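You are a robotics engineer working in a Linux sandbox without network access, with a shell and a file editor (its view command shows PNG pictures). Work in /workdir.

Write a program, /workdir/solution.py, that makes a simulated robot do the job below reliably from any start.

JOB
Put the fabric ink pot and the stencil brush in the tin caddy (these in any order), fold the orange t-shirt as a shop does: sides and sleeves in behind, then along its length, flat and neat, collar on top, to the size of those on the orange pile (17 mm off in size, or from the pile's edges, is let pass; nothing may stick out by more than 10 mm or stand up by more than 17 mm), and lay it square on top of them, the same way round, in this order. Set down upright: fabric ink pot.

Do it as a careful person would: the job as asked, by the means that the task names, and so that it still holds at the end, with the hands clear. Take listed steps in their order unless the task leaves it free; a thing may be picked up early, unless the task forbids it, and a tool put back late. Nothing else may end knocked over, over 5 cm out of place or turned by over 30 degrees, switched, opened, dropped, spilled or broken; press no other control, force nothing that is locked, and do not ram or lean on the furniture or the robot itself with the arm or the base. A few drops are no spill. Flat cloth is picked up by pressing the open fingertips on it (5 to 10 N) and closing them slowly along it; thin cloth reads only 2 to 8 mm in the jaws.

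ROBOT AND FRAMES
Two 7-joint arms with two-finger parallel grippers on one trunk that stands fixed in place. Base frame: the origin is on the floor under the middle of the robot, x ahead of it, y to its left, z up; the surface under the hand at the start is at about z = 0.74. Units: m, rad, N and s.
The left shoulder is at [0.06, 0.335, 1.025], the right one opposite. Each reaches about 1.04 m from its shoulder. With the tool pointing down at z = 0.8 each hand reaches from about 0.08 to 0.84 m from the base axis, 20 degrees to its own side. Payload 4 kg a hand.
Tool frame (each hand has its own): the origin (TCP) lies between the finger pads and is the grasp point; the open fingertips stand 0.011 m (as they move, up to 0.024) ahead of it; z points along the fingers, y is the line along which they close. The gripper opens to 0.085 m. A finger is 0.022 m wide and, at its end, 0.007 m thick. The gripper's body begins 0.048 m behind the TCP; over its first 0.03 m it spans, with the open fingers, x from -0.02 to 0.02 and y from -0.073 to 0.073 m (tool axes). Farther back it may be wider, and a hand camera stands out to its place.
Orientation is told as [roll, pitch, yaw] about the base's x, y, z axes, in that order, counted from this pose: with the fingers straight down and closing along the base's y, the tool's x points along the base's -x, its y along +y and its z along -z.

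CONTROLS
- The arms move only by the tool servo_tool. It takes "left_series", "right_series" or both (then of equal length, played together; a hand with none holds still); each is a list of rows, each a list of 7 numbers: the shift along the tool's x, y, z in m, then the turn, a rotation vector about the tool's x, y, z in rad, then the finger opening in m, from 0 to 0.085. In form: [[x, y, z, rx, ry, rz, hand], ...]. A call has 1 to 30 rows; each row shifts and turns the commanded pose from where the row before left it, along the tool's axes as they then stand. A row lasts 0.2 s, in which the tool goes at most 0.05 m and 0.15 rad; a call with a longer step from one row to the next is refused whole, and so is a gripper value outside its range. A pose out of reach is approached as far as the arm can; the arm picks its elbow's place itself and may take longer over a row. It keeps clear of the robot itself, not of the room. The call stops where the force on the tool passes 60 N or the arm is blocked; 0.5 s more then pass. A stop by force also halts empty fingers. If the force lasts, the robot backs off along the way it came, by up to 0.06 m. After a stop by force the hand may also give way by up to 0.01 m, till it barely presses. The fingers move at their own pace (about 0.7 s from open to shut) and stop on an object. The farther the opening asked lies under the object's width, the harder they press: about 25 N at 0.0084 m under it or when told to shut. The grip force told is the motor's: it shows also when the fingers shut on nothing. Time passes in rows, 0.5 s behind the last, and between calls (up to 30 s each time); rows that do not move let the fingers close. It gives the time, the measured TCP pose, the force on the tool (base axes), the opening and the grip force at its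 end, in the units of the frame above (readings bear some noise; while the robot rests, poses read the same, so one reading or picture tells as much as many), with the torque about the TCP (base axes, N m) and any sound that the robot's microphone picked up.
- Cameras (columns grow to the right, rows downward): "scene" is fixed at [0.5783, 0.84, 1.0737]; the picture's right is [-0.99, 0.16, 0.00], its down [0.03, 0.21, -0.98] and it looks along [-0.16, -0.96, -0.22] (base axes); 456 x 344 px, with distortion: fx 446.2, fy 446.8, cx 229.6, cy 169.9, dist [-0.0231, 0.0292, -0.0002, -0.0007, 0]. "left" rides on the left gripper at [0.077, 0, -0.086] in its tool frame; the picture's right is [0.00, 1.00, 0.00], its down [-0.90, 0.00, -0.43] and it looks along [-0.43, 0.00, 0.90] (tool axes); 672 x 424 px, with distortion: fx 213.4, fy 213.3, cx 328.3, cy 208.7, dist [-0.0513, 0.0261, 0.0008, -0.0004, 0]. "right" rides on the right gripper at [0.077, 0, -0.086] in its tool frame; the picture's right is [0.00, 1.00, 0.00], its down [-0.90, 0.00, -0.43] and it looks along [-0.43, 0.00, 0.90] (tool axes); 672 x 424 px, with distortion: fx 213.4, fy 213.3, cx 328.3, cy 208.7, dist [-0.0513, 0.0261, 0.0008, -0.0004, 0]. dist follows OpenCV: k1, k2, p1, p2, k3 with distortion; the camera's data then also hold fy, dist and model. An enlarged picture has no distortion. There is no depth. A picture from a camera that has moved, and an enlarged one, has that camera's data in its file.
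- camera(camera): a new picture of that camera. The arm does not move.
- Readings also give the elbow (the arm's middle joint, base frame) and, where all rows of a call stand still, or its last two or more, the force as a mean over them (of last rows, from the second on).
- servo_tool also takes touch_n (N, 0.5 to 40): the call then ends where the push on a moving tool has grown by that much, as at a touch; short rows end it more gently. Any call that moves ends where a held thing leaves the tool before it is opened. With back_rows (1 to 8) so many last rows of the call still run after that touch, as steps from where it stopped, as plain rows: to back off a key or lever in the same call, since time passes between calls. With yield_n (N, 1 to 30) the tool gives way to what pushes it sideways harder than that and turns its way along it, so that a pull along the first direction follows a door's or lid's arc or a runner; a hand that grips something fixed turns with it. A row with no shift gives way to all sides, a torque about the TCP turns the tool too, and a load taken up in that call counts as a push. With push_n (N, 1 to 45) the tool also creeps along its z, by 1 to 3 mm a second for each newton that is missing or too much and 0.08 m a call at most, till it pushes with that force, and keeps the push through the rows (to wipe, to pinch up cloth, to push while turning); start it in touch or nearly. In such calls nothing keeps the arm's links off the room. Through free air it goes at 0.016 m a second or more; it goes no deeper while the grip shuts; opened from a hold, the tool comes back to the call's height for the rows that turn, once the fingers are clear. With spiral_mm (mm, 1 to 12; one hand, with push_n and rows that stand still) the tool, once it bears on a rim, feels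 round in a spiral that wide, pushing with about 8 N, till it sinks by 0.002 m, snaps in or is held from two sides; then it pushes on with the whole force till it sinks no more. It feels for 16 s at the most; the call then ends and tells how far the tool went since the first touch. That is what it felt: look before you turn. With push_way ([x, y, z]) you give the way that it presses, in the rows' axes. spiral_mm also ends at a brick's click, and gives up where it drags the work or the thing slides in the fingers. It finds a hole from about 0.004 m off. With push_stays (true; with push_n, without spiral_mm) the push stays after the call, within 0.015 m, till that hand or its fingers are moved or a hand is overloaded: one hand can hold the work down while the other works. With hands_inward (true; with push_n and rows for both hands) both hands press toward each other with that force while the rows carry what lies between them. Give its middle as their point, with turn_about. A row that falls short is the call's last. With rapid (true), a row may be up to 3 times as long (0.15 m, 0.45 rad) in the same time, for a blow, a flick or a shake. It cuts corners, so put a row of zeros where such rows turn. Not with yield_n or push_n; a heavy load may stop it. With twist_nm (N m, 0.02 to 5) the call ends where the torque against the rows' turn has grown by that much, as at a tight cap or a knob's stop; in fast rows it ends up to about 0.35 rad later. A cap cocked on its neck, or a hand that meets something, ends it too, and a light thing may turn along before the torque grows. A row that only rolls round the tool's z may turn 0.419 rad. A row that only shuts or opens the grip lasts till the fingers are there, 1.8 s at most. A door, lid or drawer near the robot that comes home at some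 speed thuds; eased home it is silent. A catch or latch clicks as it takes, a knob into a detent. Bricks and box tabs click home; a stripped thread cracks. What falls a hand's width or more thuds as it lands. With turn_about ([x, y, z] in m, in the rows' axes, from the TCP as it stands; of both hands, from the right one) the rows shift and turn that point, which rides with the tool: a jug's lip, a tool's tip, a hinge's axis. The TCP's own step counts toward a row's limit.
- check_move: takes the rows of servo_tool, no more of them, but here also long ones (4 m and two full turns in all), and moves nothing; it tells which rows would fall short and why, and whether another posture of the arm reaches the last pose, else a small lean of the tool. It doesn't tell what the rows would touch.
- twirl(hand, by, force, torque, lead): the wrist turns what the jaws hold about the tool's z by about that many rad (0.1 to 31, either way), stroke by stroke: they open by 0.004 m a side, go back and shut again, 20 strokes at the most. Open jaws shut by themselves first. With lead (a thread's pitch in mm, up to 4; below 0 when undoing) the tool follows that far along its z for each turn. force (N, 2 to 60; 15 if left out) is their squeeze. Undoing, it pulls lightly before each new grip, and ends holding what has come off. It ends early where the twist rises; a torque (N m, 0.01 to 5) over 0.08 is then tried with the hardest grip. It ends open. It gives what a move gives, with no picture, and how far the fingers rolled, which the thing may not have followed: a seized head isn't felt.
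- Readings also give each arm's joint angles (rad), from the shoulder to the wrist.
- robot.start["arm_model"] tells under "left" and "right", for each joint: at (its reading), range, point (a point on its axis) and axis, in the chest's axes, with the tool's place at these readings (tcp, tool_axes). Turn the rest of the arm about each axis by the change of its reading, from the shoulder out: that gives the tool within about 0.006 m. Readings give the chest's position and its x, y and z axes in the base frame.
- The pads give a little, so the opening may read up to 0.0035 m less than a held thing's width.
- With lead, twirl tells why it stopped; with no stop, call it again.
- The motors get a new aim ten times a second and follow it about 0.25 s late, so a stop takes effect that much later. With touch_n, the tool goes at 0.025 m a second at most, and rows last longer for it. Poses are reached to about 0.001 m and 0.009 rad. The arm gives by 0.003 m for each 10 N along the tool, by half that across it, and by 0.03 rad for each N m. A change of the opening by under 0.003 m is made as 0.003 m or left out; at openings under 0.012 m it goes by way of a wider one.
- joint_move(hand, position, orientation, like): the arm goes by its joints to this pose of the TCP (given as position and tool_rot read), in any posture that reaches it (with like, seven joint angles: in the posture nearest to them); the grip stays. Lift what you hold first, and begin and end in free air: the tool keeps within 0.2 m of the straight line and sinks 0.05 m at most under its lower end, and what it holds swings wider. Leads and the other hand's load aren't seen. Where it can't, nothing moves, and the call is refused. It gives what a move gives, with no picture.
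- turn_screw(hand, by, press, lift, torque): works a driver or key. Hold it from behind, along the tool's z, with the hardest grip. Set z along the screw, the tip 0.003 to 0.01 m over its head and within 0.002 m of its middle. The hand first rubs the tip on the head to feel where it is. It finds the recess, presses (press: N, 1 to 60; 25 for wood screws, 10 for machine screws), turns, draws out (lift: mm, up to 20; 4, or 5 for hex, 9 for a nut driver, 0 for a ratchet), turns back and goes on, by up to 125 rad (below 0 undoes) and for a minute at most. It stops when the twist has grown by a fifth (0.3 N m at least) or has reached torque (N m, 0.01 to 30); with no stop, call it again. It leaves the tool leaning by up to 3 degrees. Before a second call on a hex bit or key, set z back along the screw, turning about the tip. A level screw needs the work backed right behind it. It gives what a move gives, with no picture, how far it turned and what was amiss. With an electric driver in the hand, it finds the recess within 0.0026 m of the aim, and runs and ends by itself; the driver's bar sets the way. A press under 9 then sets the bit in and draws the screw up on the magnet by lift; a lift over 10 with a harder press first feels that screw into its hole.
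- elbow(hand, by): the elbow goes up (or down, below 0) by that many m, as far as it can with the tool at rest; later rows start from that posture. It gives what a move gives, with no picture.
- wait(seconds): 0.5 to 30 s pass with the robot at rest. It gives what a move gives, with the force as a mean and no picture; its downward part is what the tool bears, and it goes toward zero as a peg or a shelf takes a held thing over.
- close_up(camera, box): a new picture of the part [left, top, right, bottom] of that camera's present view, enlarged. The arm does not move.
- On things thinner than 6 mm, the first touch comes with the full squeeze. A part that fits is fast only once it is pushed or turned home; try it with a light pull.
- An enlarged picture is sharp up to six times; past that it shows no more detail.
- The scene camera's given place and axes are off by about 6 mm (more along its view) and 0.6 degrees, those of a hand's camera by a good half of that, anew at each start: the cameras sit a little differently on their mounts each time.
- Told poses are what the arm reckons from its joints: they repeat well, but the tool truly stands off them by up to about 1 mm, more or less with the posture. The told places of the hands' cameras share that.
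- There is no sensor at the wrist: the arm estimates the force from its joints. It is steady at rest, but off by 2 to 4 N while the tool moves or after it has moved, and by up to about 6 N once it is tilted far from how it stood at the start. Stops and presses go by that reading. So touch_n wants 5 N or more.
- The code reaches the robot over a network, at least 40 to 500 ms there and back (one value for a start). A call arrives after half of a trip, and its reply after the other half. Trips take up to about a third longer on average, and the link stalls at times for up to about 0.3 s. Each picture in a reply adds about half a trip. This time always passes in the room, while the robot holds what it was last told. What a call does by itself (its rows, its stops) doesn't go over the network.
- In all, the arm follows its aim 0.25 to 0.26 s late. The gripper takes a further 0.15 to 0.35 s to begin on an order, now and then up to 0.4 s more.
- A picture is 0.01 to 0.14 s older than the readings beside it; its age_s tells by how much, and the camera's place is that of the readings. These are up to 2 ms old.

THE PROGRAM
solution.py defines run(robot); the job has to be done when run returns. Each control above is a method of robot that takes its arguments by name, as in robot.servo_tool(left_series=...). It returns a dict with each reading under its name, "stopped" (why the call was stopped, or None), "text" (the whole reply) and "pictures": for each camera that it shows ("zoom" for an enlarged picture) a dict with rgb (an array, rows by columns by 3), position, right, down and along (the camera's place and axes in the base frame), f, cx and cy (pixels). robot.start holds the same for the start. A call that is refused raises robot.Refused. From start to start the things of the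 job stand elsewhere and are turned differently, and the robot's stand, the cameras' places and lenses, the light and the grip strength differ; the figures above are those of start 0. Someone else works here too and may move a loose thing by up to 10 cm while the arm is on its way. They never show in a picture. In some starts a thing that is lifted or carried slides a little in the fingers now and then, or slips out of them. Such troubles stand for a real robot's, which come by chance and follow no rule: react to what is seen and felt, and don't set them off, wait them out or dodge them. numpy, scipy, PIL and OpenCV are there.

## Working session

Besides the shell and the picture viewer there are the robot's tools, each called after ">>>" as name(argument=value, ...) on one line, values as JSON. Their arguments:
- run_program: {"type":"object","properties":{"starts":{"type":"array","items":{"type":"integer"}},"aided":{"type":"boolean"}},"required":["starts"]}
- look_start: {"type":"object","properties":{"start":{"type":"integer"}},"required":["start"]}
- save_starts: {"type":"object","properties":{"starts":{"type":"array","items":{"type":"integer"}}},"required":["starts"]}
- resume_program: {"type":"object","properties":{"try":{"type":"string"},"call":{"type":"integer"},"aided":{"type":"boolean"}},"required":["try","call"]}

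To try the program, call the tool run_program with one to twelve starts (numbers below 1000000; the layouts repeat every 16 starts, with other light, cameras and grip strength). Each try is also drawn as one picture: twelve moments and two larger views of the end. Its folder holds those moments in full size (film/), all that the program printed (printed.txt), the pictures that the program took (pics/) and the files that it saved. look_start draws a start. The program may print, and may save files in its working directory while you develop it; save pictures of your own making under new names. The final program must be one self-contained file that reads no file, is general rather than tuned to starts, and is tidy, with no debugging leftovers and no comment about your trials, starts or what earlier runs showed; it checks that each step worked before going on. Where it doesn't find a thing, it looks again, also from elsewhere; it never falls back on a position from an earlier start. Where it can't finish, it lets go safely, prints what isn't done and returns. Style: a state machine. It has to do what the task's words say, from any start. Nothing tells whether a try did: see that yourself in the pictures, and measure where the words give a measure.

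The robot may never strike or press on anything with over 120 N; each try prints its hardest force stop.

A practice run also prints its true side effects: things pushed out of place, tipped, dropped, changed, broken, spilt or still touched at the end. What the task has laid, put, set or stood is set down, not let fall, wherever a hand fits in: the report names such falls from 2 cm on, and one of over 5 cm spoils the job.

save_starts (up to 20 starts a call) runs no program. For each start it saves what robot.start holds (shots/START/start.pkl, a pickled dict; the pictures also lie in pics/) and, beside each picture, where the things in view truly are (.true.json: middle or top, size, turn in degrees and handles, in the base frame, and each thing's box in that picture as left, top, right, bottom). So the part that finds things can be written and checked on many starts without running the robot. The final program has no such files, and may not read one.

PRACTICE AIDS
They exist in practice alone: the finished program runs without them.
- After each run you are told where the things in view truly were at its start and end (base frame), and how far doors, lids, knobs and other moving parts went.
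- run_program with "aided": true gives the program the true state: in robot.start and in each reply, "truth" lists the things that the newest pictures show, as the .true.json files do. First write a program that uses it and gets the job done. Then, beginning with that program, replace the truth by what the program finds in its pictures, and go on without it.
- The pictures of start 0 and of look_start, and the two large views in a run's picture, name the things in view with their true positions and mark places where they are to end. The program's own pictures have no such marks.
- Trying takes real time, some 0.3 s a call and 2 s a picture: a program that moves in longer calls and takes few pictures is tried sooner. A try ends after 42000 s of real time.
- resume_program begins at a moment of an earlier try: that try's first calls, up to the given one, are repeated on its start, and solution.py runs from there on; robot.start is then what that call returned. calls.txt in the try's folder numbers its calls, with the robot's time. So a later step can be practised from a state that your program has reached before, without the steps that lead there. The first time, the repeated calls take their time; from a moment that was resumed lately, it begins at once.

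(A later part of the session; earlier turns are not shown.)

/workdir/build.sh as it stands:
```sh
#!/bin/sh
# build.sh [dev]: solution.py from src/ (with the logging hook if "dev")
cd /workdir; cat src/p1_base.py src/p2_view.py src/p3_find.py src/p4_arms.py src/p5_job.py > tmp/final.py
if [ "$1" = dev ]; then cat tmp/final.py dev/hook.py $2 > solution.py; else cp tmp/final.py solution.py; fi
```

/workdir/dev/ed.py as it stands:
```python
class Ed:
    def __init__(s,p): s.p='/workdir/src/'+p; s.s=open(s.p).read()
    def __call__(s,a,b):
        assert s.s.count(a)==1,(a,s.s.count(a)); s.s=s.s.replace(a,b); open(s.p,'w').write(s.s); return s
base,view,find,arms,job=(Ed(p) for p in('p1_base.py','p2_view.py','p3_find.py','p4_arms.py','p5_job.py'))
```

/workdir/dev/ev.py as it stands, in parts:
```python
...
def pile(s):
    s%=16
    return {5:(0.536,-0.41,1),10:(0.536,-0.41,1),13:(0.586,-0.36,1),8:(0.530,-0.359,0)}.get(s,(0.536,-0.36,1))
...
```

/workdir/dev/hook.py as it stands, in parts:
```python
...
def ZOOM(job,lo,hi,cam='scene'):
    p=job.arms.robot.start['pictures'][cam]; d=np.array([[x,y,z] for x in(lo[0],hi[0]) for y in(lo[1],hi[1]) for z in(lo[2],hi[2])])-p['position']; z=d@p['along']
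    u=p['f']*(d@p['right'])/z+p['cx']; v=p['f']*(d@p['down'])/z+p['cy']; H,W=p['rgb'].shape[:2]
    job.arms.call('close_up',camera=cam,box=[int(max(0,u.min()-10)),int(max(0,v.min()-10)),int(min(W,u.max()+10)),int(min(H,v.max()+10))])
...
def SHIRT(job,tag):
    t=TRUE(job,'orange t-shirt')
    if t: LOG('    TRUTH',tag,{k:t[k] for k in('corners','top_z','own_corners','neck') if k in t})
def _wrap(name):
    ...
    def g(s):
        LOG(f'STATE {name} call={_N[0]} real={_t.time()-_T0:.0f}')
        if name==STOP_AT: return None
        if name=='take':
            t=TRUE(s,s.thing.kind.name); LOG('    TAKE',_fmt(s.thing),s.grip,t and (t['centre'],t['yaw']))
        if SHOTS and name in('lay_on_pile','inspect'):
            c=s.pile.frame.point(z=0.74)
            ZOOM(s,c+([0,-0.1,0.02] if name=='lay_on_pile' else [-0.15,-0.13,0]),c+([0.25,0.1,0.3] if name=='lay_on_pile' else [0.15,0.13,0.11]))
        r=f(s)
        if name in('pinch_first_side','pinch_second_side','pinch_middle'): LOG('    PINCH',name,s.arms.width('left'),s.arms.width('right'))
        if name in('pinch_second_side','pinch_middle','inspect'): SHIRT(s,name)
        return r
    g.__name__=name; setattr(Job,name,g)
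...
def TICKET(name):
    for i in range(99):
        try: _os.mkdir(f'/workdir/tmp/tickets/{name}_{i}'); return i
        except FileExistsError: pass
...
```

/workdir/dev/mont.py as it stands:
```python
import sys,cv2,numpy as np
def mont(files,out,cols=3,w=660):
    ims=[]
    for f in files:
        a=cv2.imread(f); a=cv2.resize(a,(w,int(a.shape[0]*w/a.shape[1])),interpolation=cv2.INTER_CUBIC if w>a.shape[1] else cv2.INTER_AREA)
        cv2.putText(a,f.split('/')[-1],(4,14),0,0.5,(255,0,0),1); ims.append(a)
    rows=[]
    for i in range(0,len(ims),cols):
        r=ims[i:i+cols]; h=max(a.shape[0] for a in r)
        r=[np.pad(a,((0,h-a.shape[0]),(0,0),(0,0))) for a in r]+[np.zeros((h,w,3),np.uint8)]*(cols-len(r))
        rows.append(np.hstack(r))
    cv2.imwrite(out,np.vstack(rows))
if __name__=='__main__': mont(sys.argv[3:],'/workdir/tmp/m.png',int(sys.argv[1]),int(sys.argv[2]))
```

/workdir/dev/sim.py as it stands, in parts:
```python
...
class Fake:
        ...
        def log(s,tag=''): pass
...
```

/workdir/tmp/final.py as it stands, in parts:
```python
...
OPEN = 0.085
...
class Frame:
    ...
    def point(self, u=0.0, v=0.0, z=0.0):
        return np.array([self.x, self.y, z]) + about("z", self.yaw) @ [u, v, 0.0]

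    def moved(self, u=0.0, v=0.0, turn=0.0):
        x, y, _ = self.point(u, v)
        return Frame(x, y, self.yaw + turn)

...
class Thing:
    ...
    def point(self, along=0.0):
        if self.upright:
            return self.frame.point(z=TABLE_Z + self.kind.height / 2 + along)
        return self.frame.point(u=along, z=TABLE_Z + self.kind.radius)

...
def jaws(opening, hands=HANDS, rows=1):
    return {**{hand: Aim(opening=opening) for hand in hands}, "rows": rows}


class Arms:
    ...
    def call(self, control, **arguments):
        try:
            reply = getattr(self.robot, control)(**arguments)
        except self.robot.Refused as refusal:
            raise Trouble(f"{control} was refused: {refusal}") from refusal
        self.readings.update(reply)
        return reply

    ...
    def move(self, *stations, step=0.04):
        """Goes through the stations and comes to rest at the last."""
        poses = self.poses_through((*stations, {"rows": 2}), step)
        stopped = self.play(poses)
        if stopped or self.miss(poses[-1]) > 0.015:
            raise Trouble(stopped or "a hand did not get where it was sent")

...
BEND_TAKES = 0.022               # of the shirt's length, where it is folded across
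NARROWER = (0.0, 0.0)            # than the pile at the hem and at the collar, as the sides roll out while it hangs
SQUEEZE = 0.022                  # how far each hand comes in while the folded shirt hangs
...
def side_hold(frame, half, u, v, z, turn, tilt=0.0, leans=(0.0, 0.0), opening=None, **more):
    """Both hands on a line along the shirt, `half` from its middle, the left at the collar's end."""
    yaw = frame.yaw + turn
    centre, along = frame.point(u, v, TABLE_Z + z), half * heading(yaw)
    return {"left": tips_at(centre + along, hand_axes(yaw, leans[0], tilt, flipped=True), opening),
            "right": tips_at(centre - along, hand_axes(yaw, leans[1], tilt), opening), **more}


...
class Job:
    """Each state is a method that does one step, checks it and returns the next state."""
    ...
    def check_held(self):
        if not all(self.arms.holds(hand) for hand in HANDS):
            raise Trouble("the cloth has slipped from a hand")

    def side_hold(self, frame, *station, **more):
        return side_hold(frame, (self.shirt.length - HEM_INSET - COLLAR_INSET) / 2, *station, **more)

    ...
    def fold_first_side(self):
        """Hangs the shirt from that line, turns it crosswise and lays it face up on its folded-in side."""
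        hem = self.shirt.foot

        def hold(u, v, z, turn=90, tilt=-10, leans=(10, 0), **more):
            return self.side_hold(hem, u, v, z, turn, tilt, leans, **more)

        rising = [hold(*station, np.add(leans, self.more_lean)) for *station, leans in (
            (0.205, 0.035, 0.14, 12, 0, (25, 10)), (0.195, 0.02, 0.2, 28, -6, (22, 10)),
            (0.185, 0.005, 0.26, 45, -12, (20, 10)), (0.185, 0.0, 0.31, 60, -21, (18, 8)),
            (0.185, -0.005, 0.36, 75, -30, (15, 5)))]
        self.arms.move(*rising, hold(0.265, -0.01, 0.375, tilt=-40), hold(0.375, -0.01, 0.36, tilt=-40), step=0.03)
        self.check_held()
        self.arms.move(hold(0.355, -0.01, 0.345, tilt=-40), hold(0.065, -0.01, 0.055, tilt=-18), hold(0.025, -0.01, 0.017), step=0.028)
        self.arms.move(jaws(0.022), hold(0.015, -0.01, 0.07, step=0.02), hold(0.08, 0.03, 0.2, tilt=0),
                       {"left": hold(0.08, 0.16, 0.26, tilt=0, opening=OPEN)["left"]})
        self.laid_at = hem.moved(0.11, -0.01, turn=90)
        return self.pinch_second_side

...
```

>>> run_program(starts=[0,1,2,3,5,8,9,10], aided=true)

```text
start 0: the program ran to its end; ended at 205 s after 85 calls; force stops 0; side effects: print tee is still touched; picture: runs/019_start0/film.png
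truly, at the start (base frame, m): fabric ink pot middle [0.51, -0.214, 0.766], turned -98.0 degrees; tin caddy top [0.735, -0.365, 0.743], turned -90.0 degrees; stencil brush middle [0.545, 0.254, 0.787], turned -113.0 degrees; orange t-shirt middle [0.646, -0.005, 0.742], its own corners (two of the hem, then the upper outer ends) [[0.415, 0.161, 0.742], [0.415, -0.172, 0.742], [0.761, -0.258, 0.743], [0.761, 0.247, 0.743]], the middle of its top edge [0.849, -0.005, 0.742], 100% lying open; folded orange t-shirt middle [0.536, -0.36, 0.771], turned -89.0 degrees; folded orange t-shirt middle [0.535, -0.368, 0.75], turned -91.0 degrees; tin caddy middle [0.735, -0.365, 0.755], turned -90.0 degrees
truly, at the end (base frame, m): fabric ink pot middle [0.756, -0.395, 0.77], turned 170.0 degrees; tin caddy top [0.735, -0.365, 0.743], turned -90.0 degrees; stencil brush middle [0.76, -0.326, 0.791], turned -164.0 degrees; orange t-shirt middle [0.551, -0.002, 0.745], its own corners (two of the hem, then the upper outer ends) [[0.472, -0.233, 0.742], [0.681, -0.233, 0.753], [0.773, 0.113, 0.744], [0.566, 0.107, 0.741]], the middle of its top edge [0.525, 0.198, 0.742], 78% lying open; folded orange t-shirt middle [0.536, -0.36, 0.771], turned -89.0 degrees; folded orange t-shirt middle [0.535, -0.368, 0.75], turned -91.0 degrees; tin caddy middle [0.735, -0.365, 0.755], turned -90.0 degrees; checked napkin middle [0.607, 0.469, 0.76], its own corners [[0.706, 0.527, 0.741], [0.653, 0.406, 0.741], [0.652, 0.416, 0.756], [0.493, 0.545, 0.741]], 28% lying open
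Not done: fold the t-shirt; lay it square on the pile.

start 1: the program ran to its end; ended at 211 s after 86 calls; force stops 0; side effects: print tee is still touched; picture: runs/019_start1/film.png
truly, at the start (base frame, m): fabric ink pot middle [0.573, -0.209, 0.766], turned -89.0 degrees; tin caddy top [0.735, -0.365, 0.743], turned -90.0 degrees; stencil brush middle [0.595, 0.273, 0.787], turned -57.0 degrees; orange t-shirt middle [0.646, -0.005, 0.742], its own corners (two of the hem, then the upper outer ends) [[0.415, 0.161, 0.742], [0.415, -0.172, 0.742], [0.761, -0.258, 0.743], [0.761, 0.247, 0.743]], the middle of its top edge [0.849, -0.005, 0.742], 100% lying open; folded orange t-shirt middle [0.536, -0.36, 0.771], turned -89.0 degrees; folded orange t-shirt middle [0.535, -0.368, 0.75], turned -91.0 degrees; checked napkin middle [0.607, 0.469, 0.76], its own corners [[0.706, 0.527, 0.741], [0.653, 0.406, 0.741], [0.652, 0.416, 0.756], [0.493, 0.545, 0.741]], 28% lying open; tin caddy middle [0.735, -0.365, 0.755], turned -90.0 degrees
truly, at the end (base frame, m): fabric ink pot middle [0.756, -0.392, 0.77], turned 180.0 degrees; tin caddy top [0.735, -0.365, 0.743], turned -90.0 degrees; stencil brush middle [0.759, -0.324, 0.791], turned -105.0 degrees; orange t-shirt middle [0.555, 0.002, 0.745], its own corners (two of the hem, then the upper outer ends) [[0.481, -0.229, 0.742], [0.694, -0.227, 0.75], [0.775, 0.122, 0.745], [0.544, 0.11, 0.741]], the middle of its top edge [0.523, 0.2, 0.742], 80% lying open; folded orange t-shirt middle [0.536, -0.36, 0.771], turned -89.0 degrees; folded orange t-shirt middle [0.535, -0.368, 0.75], turned -91.0 degrees; tin caddy middle [0.735, -0.365, 0.755], turned -90.0 degrees; checked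 napkin middle [0.607, 0.469, 0.76], its own corners [[0.706, 0.527, 0.741], [0.653, 0.406, 0.741], [0.652, 0.416, 0.756], [0.493, 0.545, 0.741]], 28% lying open
Not done: fold the t-shirt; lay it square on the pile.

start 2: the program ran to its end; ended at 207 s after 85 calls; force stops 0; side effects: print tee is still touched; picture: runs/019_start2/film.png
truly, at the start (base frame, m): fabric ink pot middle [0.564, -0.206, 0.766], turned -87.0 degrees; tin caddy top [0.735, -0.365, 0.743], turned -90.0 degrees; stencil brush middle [0.5, 0.181, 0.787], turned -96.0 degrees; orange t-shirt middle [0.646, -0.005, 0.742], its own corners (two of the hem, then the upper outer ends) [[0.415, 0.162, 0.742], [0.415, -0.171, 0.742], [0.761, -0.257, 0.743], [0.761, 0.247, 0.743]], the middle of its top edge [0.849, -0.005, 0.742], 100% lying open; folded orange t-shirt middle [0.536, -0.36, 0.771], turned -89.0 degrees; folded orange t-shirt middle [0.535, -0.368, 0.75], turned -91.0 degrees; tin caddy middle [0.735, -0.365, 0.755], turned -90.0 degrees
truly, at the end (base frame, m): fabric ink pot middle [0.755, -0.398, 0.77], turned -179.0 degrees; tin caddy top [0.735, -0.365, 0.743], turned -90.0 degrees; stencil brush middle [0.759, -0.328, 0.791], turned -146.0 degrees; orange t-shirt middle [0.547, -0.002, 0.745], its own corners (two of the hem, then the upper outer ends) [[0.461, -0.235, 0.742], [0.684, -0.232, 0.751], [0.77, 0.115, 0.745], [0.557, 0.111, 0.741]], the middle of its top edge [0.518, 0.197, 0.742], 79% lying open; folded orange t-shirt middle [0.536, -0.36, 0.771], turned -89.0 degrees; folded orange t-shirt middle [0.535, -0.368, 0.75], turned -91.0 degrees; tin caddy middle [0.735, -0.365, 0.755], turned -90.0 degrees; checked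 napkin middle [0.607, 0.469, 0.76], its own corners [[0.706, 0.527, 0.741], [0.652, 0.406, 0.741], [0.652, 0.416, 0.756], [0.493, 0.545, 0.741]], 28% lying open
Not done: fold the t-shirt; lay it square on the pile.

start 3: the program ran to its end; ended at 231 s after 102 calls; force stops 0; side effects: print tee is still touched; picture: runs/019_start3/film.png
truly, at the start (base frame, m): fabric ink pot middle [0.559, -0.208, 0.766], turned -77.0 degrees; tin caddy top [0.735, -0.365, 0.743], turned -90.0 degrees; stencil brush middle [0.562, 0.296, 0.752], turned 133.0 degrees; orange t-shirt middle [0.646, -0.005, 0.742], its own corners (two of the hem, then the upper outer ends) [[0.415, 0.162, 0.742], [0.415, -0.171, 0.742], [0.761, -0.257, 0.743], [0.761, 0.247, 0.743]], the middle of its top edge [0.849, -0.005, 0.742], 100% lying open; folded orange t-shirt middle [0.536, -0.36, 0.771], turned -89.0 degrees; folded orange t-shirt middle [0.535, -0.368, 0.75], turned -91.0 degrees; tin caddy middle [0.735, -0.365, 0.755], turned -90.0 degrees; checked napkin middle [0.607, 0.469, 0.76], its own corners [[0.706, 0.527, 0.741], [0.652, 0.406, 0.741], [0.652, 0.416, 0.756], [0.493, 0.545, 0.741]], 28% lying open
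truly, at the end (base frame, m): fabric ink pot middle [0.762, -0.403, 0.77], turned -168.0 degrees; tin caddy top [0.735, -0.365, 0.743], turned -90.0 degrees; stencil brush middle [0.736, -0.332, 0.756], turned 128.0 degrees; orange t-shirt middle [0.547, -0.001, 0.745], its own corners (two of the hem, then the upper outer ends) [[0.456, -0.232, 0.741], [0.683, -0.231, 0.753], [0.771, 0.116, 0.745], [0.55, 0.117, 0.741]], the middle of its top edge [0.519, 0.198, 0.742], 80% lying open; folded orange t-shirt middle [0.536, -0.36, 0.771], turned -89.0 degrees; folded orange t-shirt middle [0.535, -0.368, 0.75], turned -91.0 degrees; tin caddy middle [0.735, -0.365, 0.755], turned -90.0 degrees; checked napkin middle [0.607, 0.469, 0.76], its own corners [[0.706, 0.527, 0.741], [0.652, 0.406, 0.741], [0.652, 0.416, 0.756], [0.493, 0.545, 0.741]], 28% lying open
Not done: fold the t-shirt; lay it square on the pile.

start 5: the program ran to its end; ended at 193 s after 86 calls; force stops 0; side effects: print tee is still touched; picture: runs/019_start5/film.png
truly, at the start (base frame, m): fabric ink pot middle [0.499, -0.257, 0.766], turned -91.0 degrees; tin caddy top [0.735, -0.415, 0.743], turned -90.0 degrees; stencil brush middle [0.542, 0.18, 0.787], turned -120.0 degrees; orange t-shirt middle [0.646, -0.055, 0.742], its own corners (two of the hem, then the upper outer ends) [[0.415, 0.111, 0.742], [0.415, -0.222, 0.742], [0.761, -0.308, 0.743], [0.761, 0.197, 0.743]], the middle of its top edge [0.849, -0.055, 0.742], 100% lying open; folded orange t-shirt middle [0.536, -0.41, 0.771], turned -89.0 degrees; folded orange t-shirt middle [0.535, -0.418, 0.75], turned -91.0 degrees; tin caddy middle [0.735, -0.415, 0.755], turned -90.0 degrees
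truly, at the end (base frame, m): fabric ink pot middle [0.759, -0.447, 0.77], turned 179.0 degrees; tin caddy top [0.735, -0.415, 0.743], turned -90.0 degrees; stencil brush middle [0.761, -0.377, 0.791], turned -167.0 degrees; orange t-shirt middle [0.556, -0.053, 0.745], its own corners (two of the hem, then the upper outer ends) [[0.48, -0.285, 0.742], [0.692, -0.282, 0.753], [0.776, 0.066, 0.745], [0.568, 0.06, 0.741]], the middle of its top edge [0.523, 0.145, 0.742], 79% lying open; folded orange t-shirt middle [0.536, -0.41, 0.771], turned -89.0 degrees; folded orange t-shirt middle [0.535, -0.418, 0.75], turned -91.0 degrees; tin caddy middle [0.735, -0.415, 0.755], turned -90.0 degrees; checked napkin middle [0.607, 0.419, 0.76], its own corners [[0.706, 0.477, 0.741], [0.653, 0.356, 0.741], [0.652, 0.366, 0.756], [0.493, 0.495, 0.741]], 28% lying open
Not done: fold the t-shirt; lay it square on the pile.

start 8: the program ran to its end; ended at 258 s after 102 calls; force stops 0; side effects: print tee is still touched; picture: runs/019_start8/film.png
truly, at the start (base frame, m): fabric ink pot middle [0.526, -0.217, 0.766], turned -81.0 degrees; tin caddy top [0.735, -0.365, 0.743], turned -90.0 degrees; stencil brush middle [0.608, 0.306, 0.752], turned 137.0 degrees; orange t-shirt middle [0.646, -0.005, 0.742], its own corners (two of the hem, then the upper outer ends) [[0.415, 0.161, 0.742], [0.415, -0.172, 0.742], [0.761, -0.258, 0.743], [0.761, 0.247, 0.743]], the middle of its top edge [0.849, -0.005, 0.742], 100% lying open; folded orange t-shirt middle [0.53, -0.359, 0.771], turned -90.0 degrees; folded orange t-shirt middle [0.528, -0.368, 0.75], turned -93.0 degrees; tin caddy middle [0.735, -0.365, 0.755], turned -90.0 degrees
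truly, at the end (base frame, m): fabric ink pot middle [0.76, -0.402, 0.77], turned -170.0 degrees; tin caddy top [0.735, -0.365, 0.743], turned -90.0 degrees; stencil brush middle [0.734, -0.33, 0.756], turned 129.0 degrees; orange t-shirt middle [0.548, 0.002, 0.745], its own corners (two of the hem, then the upper outer ends) [[0.474, -0.227, 0.741], [0.685, -0.23, 0.751], [0.774, 0.117, 0.744], [0.543, 0.114, 0.748]], the middle of its top edge [0.521, 0.202, 0.742], 80% lying open; folded orange t-shirt middle [0.53, -0.359, 0.771], turned -90.0 degrees; folded orange t-shirt middle [0.528, -0.368, 0.75], turned -93.0 degrees; tin caddy middle [0.735, -0.365, 0.755], turned -90.0 degrees; checked napkin middle [0.607, 0.469, 0.76], its own corners [[0.706, 0.527, 0.741], [0.653, 0.406, 0.741], [0.652, 0.416, 0.756], [0.493, 0.545, 0.741]], 28% lying open
Not done: fold the t-shirt; lay it square on the pile.

start 9: the program ran to its end; ended at 229 s after 103 calls; force stops 0; side effects: print tee is still touched; picture: runs/019_start9/film.png
truly, at the start (base frame, m): fabric ink pot middle [0.559, -0.206, 0.766], turned -86.0 degrees; tin caddy top [0.735, -0.365, 0.743], turned -90.0 degrees; stencil brush middle [0.61, 0.287, 0.752], turned -83.0 degrees; orange t-shirt middle [0.646, -0.005, 0.742], its own corners (two of the hem, then the upper outer ends) [[0.415, 0.161, 0.742], [0.415, -0.172, 0.742], [0.761, -0.258, 0.743], [0.761, 0.247, 0.743]], the middle of its top edge [0.849, -0.005, 0.742], 100% lying open; folded orange t-shirt middle [0.536, -0.36, 0.771], turned -89.0 degrees; folded orange t-shirt middle [0.535, -0.368, 0.75], turned -91.0 degrees
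truly, at the end (base frame, m): fabric ink pot middle [0.755, -0.403, 0.77], turned -180.0 degrees; tin caddy top [0.735, -0.365, 0.743], turned -90.0 degrees; stencil brush middle [0.736, -0.332, 0.756], turned -52.0 degrees; orange t-shirt middle [0.552, 0.002, 0.745], its own corners (two of the hem, then the upper outer ends) [[0.488, -0.23, 0.741], [0.686, -0.228, 0.753], [0.773, 0.119, 0.744], [0.564, 0.121, 0.741]], the middle of its top edge [0.521, 0.2, 0.742], 77% lying open; folded orange t-shirt middle [0.536, -0.36, 0.771], turned -89.0 degrees; folded orange t-shirt middle [0.535, -0.368, 0.75], turned -91.0 degrees; tin caddy middle [0.735, -0.365, 0.755], turned -90.0 degrees; checked napkin middle [0.607, 0.469, 0.76], its own corners [[0.706, 0.527, 0.741], [0.653, 0.406, 0.741], [0.652, 0.416, 0.756], [0.493, 0.545, 0.741]], 28% lying open
Not done: fold the t-shirt; lay it square on the pile.

start 10: the program ran to its end; ended at 222 s after 86 calls; force stops 0; side effects: print tee is still touched; picture: runs/019_start10/film.png
truly, at the start (base frame, m): fabric ink pot middle [0.493, -0.269, 0.766], turned -91.0 degrees; tin caddy top [0.735, -0.415, 0.743], turned -90.0 degrees; stencil brush middle [0.478, 0.168, 0.787], turned -58.0 degrees; orange t-shirt middle [0.646, -0.055, 0.742], its own corners (two of the hem, then the upper outer ends) [[0.415, 0.112, 0.742], [0.415, -0.221, 0.742], [0.761, -0.307, 0.743], [0.761, 0.197, 0.743]], the middle of its top edge [0.849, -0.055, 0.742], 100% lying open; folded orange t-shirt middle [0.536, -0.41, 0.771], turned -89.0 degrees; folded orange t-shirt middle [0.535, -0.418, 0.75], turned -91.0 degrees; tin caddy middle [0.735, -0.415, 0.755], turned -90.0 degrees
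truly, at the end (base frame, m): fabric ink pot middle [0.753, -0.449, 0.77], turned 179.0 degrees; tin caddy top [0.735, -0.415, 0.743], turned -90.0 degrees; stencil brush middle [0.76, -0.379, 0.791], turned -108.0 degrees; orange t-shirt middle [0.554, -0.054, 0.745], its own corners (two of the hem, then the upper outer ends) [[0.472, -0.285, 0.742], [0.688, -0.285, 0.749], [0.778, 0.061, 0.746], [0.565, 0.058, 0.741]], the middle of its top edge [0.526, 0.146, 0.742], 79% lying open; folded orange t-shirt middle [0.536, -0.41, 0.771], turned -89.0 degrees; folded orange t-shirt middle [0.535, -0.418, 0.75], turned -91.0 degrees; tin caddy middle [0.735, -0.415, 0.755], turned -90.0 degrees; checked napkin middle [0.607, 0.419, 0.76], its own corners [[0.706, 0.477, 0.741], [0.652, 0.356, 0.741], [0.652, 0.366, 0.756], [0.493, 0.495, 0.741]], 28% lying open
Not done: fold the t-shirt; lay it square on the pile.
```

```bash
cd /workdir; python3 - <<'E'
import glob,re,ast,numpy as np
R={}
for d in sorted(glob.glob('/workdir/runs/019_start*')):
    L=open(d+'/log.txt').read(); o=d.split('/')[-1]+' '+str(re.findall(r'PINCH \w+ (\S+) (\S+)',L)[0])
    for tag,t in re.findall(r'TRUTH (P\d) (.*)',L):
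        t=ast.literal_eval(t); c=np.array(t['own_corners'])*1e3; n=np.array(t['neck'])*1e3
        o+=f" | {tag} hemL {c[0,0]-n[0]:4.0f} hemR {c[1,0]-n[0]:4.0f} R {c[2,0]-n[0]:4.0f} L {c[3,0]-n[0]:4.0f},{c[3,1]-n[1]:4.0f}"
    print(o)
E
F=""; for s in 0 1 2 3 5 8 9 10; do F="$F $(ls runs/019_start$s/pics/*_zoom.png | head -4 | tr '\n' ' ')"; done; python3 dev/mont.py 8 245 $F
```

```text
019_start0 ('0.0043', '0.004') | P2 hemL  -50 hemR  167 R  252 L   25, -98 | P3 hemL  -55 hemR  159 R  249 L   42, -94 | P0 hemL  -49 hemR  161 R  250 L   35, -95 | P1 hemL  -53 hemR  156 R  248 L   41, -91
019_start1 ('0.0048', '0.0051') | P1 hemL  -49 hemR  171 R  254 L   26,-107 | P2 hemL  -35 hemR  171 R  253 L   24, -94 | P3 hemL  -37 hemR  167 R  252 L   43, -87 | P0 hemL  -42 hemR  171 R  252 L   21, -90
019_start10 ('0.0029', '0.0052') | P3 hemL  -55 hemR  163 R  252 L   44, -89 | P0 hemL  -49 hemR  165 R  253 L   23, -93 | P1 hemL  -56 hemR  161 R  252 L   31, -89 | P2 hemL  -54 hemR  162 R  252 L   39, -88
019_start2 ('0.0053', '0.0036') | P0 hemL  -55 hemR  167 R  254 L   23, -99 | P1 hemL  -60 hemR  164 R  253 L   33, -90 | P2 hemL  -59 hemR  164 R  252 L   40, -90 | P3 hemL  -57 hemR  166 R  252 L   39, -86
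019_start3 ('0.0045', '0.004') | P2 hemL  -45 hemR  168 R  254 L   35, -89 | P3 hemL  -48 hemR  167 R  253 L   43, -85 | P0 hemL  -48 hemR  163 R  252 L   41, -80 | P1 hemL  -63 hemR  164 R  252 L   31, -81
019_start5 ('0.0044', '0.004') | P1 hemL  -54 hemR  172 R  254 L   25, -98 | P2 hemL  -51 hemR  168 R  253 L   45, -88 | P3 hemL  -47 hemR  169 R  253 L   43, -90 | P0 hemL  -43 hemR  169 R  253 L   45, -85
019_start8 ('0.0048', '0.0051') | P0 hemL  -46 hemR  167 R  254 L   20, -89 | P1 hemL  -46 hemR  169 R  254 L   26, -89 | P2 hemL  -47 hemR  166 R  254 L   30, -89 | P3 hemL  -47 hemR  164 R  253 L   22, -88
019_start9 ('0.0038', '0.0048') | P3 hemL  -33 hemR  168 R  254 L   44, -84 | P0 hemL  -33 hemR  166 R  254 L   43, -75 | P1 hemL  -41 hemR  162 R  253 L   35, -81 | P2 hemL  -33 hemR  165 R  252 L   43, -79
```

View /workdir/tmp/m.png

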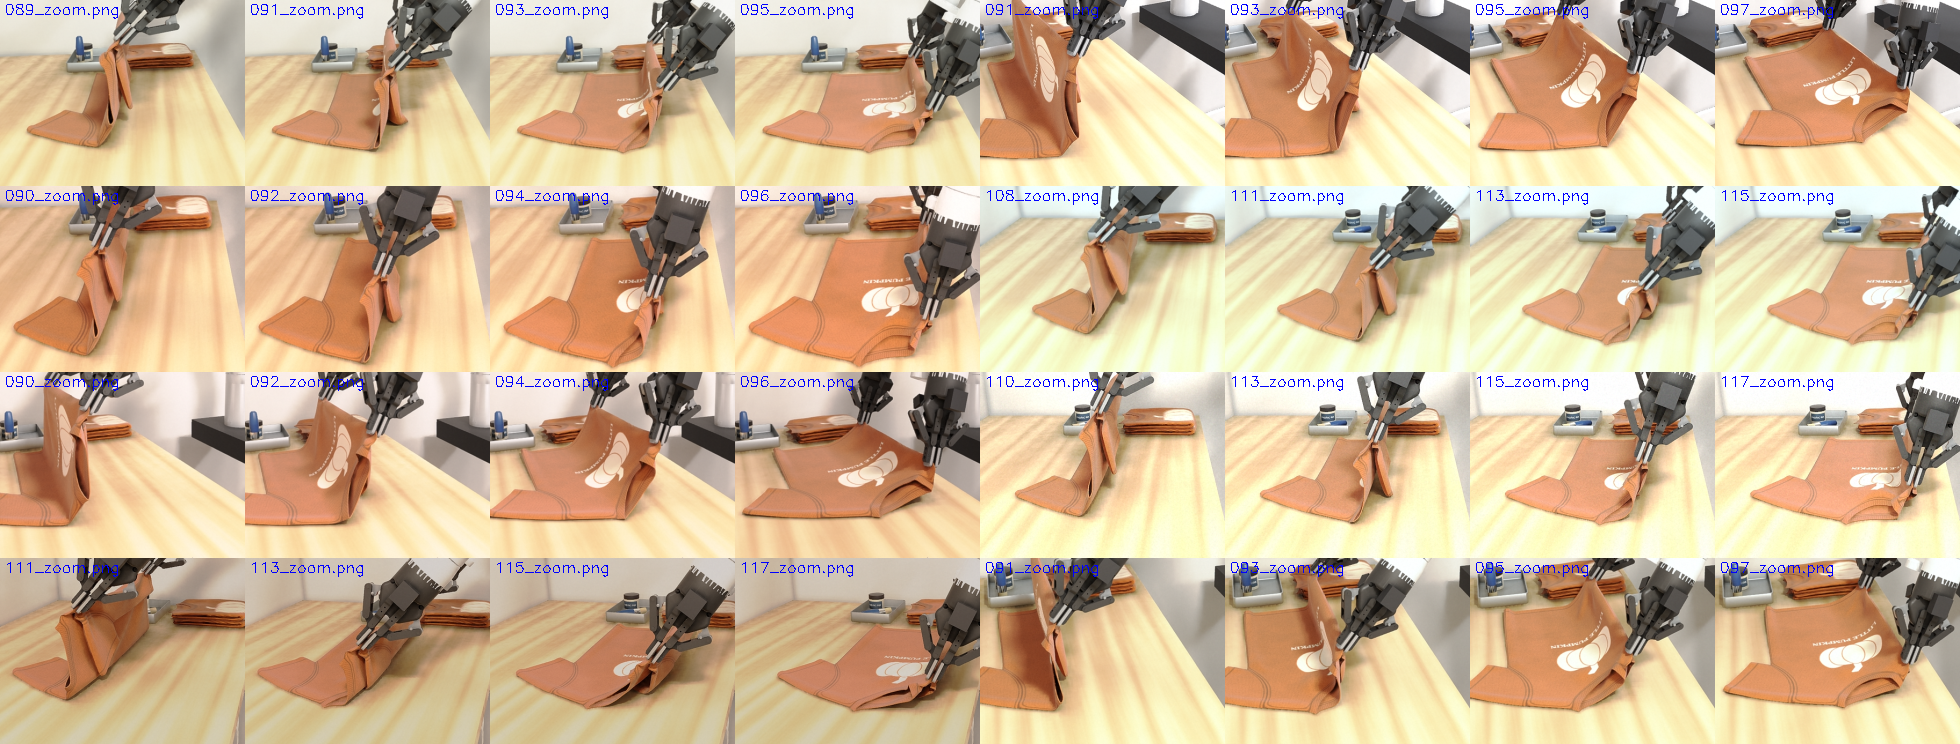

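```bash
cd /workdir; PYTHONPATH=dev python3 - <<'E'
from ed import *
job('''        self.arms.move(*rising, hold(0.265, -0.01, 0.375, tilt=-40), hold(0.375, -0.01, 0.36, tilt=-40), step=0.03)
        self.check_held()
        self.arms.move(hold(0.355, -0.01, 0.345, tilt=-40), hold(0.065, -0.01, 0.055, tilt=-18), hold(0.025, -0.01, 0.017), step=0.028)
        self.arms.move(jaws(0.022), hold(0.015, -0.01, 0.07, step=0.02), hold(0.08, 0.03, 0.2, tilt=0),''',
'''        self.arms.move(*rising, hold(0.265, -0.01, 0.375, tilt=-40), hold(0.42, -0.01, 0.35, tilt=-42), step=0.03)
        self.check_held()
        self.arms.move(*(hold(u, -0.01, z, tilt=tilt) for u, z, tilt in (
            (0.4, 0.335, -42), (0.26, 0.16, -42), (0.19, 0.1, -42), (0.11, 0.08, -35), (0.05, 0.05, -25), (0.02, 0.017, -10))), step=0.028)
        self.arms.move(jaws(0.022), hold(0.01, -0.01, 0.07, step=0.02), hold(0.08, 0.03, 0.2, tilt=0),''')
job('hem.moved(0.11, -0.01, turn=90)','hem.moved(0.105, -0.01, turn=90)')
job('NARROWER = (0.0, 0.0) ','NARROWER = (-0.008, -0.008) ')
s=open('dev/hook.py').read()
s=s.replace("        if name in('pinch_second_side','pinch_middle','inspect'): SHIRT(s,name)\n","")
s=s.replace("        if name==STOP_AT: return None\n","        if name==STOP_AT: return None\n        _ST[0]=name\n")
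s+='''_ST=['']
_cfa=Job.cloth_from_above
def _cfa2(s,*a,**k):
    try: return _cfa(s,*a,**k)
    finally:
        if _ST[0] in('pinch_second_side','pinch_middle','inspect'): SHIRT(s,_ST[0])
Job.cloth_from_above=_cfa2
def STATE(name):
    def d(f): f.__name__=name; setattr(Job,name,f); _wrap(name)
    return d
'''
open('dev/hook.py','w').write(s)
E
cat > dev/x4.py <<'E'
PATHS={'Q0':[(0.05,0.11,0),(0.13,0.16,0),(0.18,0.165,0),(0.165,0.15,0),(0.04,0.045,10),(0.005,0.017,12)],
 'Q1':[(0.05,0.11,10),(0.12,0.165,25),(0.17,0.17,35),(0.155,0.15,35),(0.04,0.045,25),(0.005,0.017,12)],
 'Q2':[(0.05,0.11,10),(0.13,0.165,25),(0.18,0.165,35),(0.15,0.11,35),(0.09,0.07,35),(0.03,0.045,25),(-0.01,0.017,12)],
 'Q3':[(0.05,0.11,10),(0.13,0.165,25),(0.17,0.17,35),(0.11,0.125,35),(0.05,0.08,30),(0.01,0.04,20),(-0.005,0.017,12)]}
@STATE('fold_second_side')
def _f2(s):
    def hold(v,z,tilt=0,u=0,**m): return s.side_hold(s.fold_line,u,v,z,0,tilt,**m)
    c=s.fold_line.point(z=0.74)
    i=TICKET('x4'); names=list(PATHS); names=(names[i%4:]+names[:i%4])[:3] if i<4 or i>7 else (names[i%4::-1]+names[:i%4:-1])[:3]
    for k,n in enumerate(names):
        W=[hold(*w) for w in PATHS[n]]
        if k==0:
            for w in (W[:3],W[3:4],W[4:5]):
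                s.arms.move(*w,step=0.023); ZOOM(s,c+[-0.22,0.1,0],c+[0.06,0.22,0.19])
            s.arms.move(*W[5:],step=0.023)
        else: s.arms.move(*W,step=0.023)
        s.arms.call('camera',camera='scene'); SHIRT(s,n)
    v=PATHS[n][-1][0]
    s.arms.move(jaws(0.022),hold(v-0.01,0.07,12,step=0.02),hold(0.09,0.2,u=0.04),{"left":hold(0.11,0.26,u=0.17,opening=OPEN)["left"]})
    s.laid_at=s.fold_line.moved(v=s.pile.width/2)
    return s.pinch_middle
E
cat > dev/tips.py <<'E'
# tips.py RUN: own corners against the neck (mm) in each logged state before the hang
import sys,glob,re,ast,numpy as np
for d in sorted(glob.glob(f'/workdir/runs/{sys.argv[1]}_start*'),key=lambda s:int(s.split('start')[1])):
    L=open(d+'/log.txt').read(); o='%-3s'%d.split('start')[-1]
    for tag,t in re.findall(r'TRUTH ([PQ]\d|pinch\w+) (.*)',L):
        t=ast.literal_eval(t); c=np.array(t['own_corners'])*1e3; n=np.array(t['neck'])*1e3
        if tag=='pinch_second_side': o+=f" | F1 h {c[0,0]-n[0]:3.0f} L {c[3,0]-n[0]:3.0f}"
        else: o+=f" | {tag[-3:]} h {c[0,0]-n[0]:3.0f} {c[1,0]-n[0]:3.0f} L {c[3,0]-n[0]:3.0f} R {c[2,0]-n[0]:3.0f}"+(f" top {t['top_z']}" if tag[0]=='p' else '')
    print(o)
E
./build.sh; python3 dev/offline.py 13 2>&1 | tail -8; ./build.sh dev dev/x4.py; python3 -c "import solution"
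```

```text
  pinch_first_si t=167 arm=0.156 | l [ 0.2  1.2 -0.5  0.6  0.8  1.   2.5] r [ 0.8  0.7 -0.1  1.4  0.4  0.9 -1.1]
  fold_first_sid t=184 rq6=0.009 step=0.424 | l [ 0.4  0.7 -0.2  1.9  0.7  0.6  0.4] r [ 0.   0.7 -0.4  2.   0.8  0.4  0.5]
  pinch_middle   t=229 armgrip=0.084 | l [ 0.5  0.8 -0.8  1.9  1.6  1.1 -2.2] r [ 0.4  0.8 -0.3  1.2  0.4  1.  -0.8]
  pinch_middle   t=231 armgrip=0.084 | l [ 0.5  1.  -0.7  1.9  1.8  1.1 -2.4] r [ 0.4  1.  -0.3  1.3  0.5  0.8 -0.9]
  pinch_middle   t=232 armgrip=0.084 | l [ 0.5  1.  -0.7  1.9  1.8  1.1 -2.4] r [ 0.4  1.  -0.3  1.3  0.5  0.8 -0.9]
  hang_over_pile t=238 grip=0.016 step=0.415 | l [ 0.4  1.3 -1.4  0.6  1.2  0.8  0.9] r [-0.1  0.4 -0.   1.5  0.   0.7 -1.5]
  lay_on_pile    t=242 grip=0.016 | l [ 0.4  1.2 -1.   1.4  1.6  0.4 -0.3] r [ 0.1  0.5  0.3  2.2  0.3  0.2 -1.8]
layout 13 t=254 ['r90/15', 'l-17/15', 'r-25/15']
```

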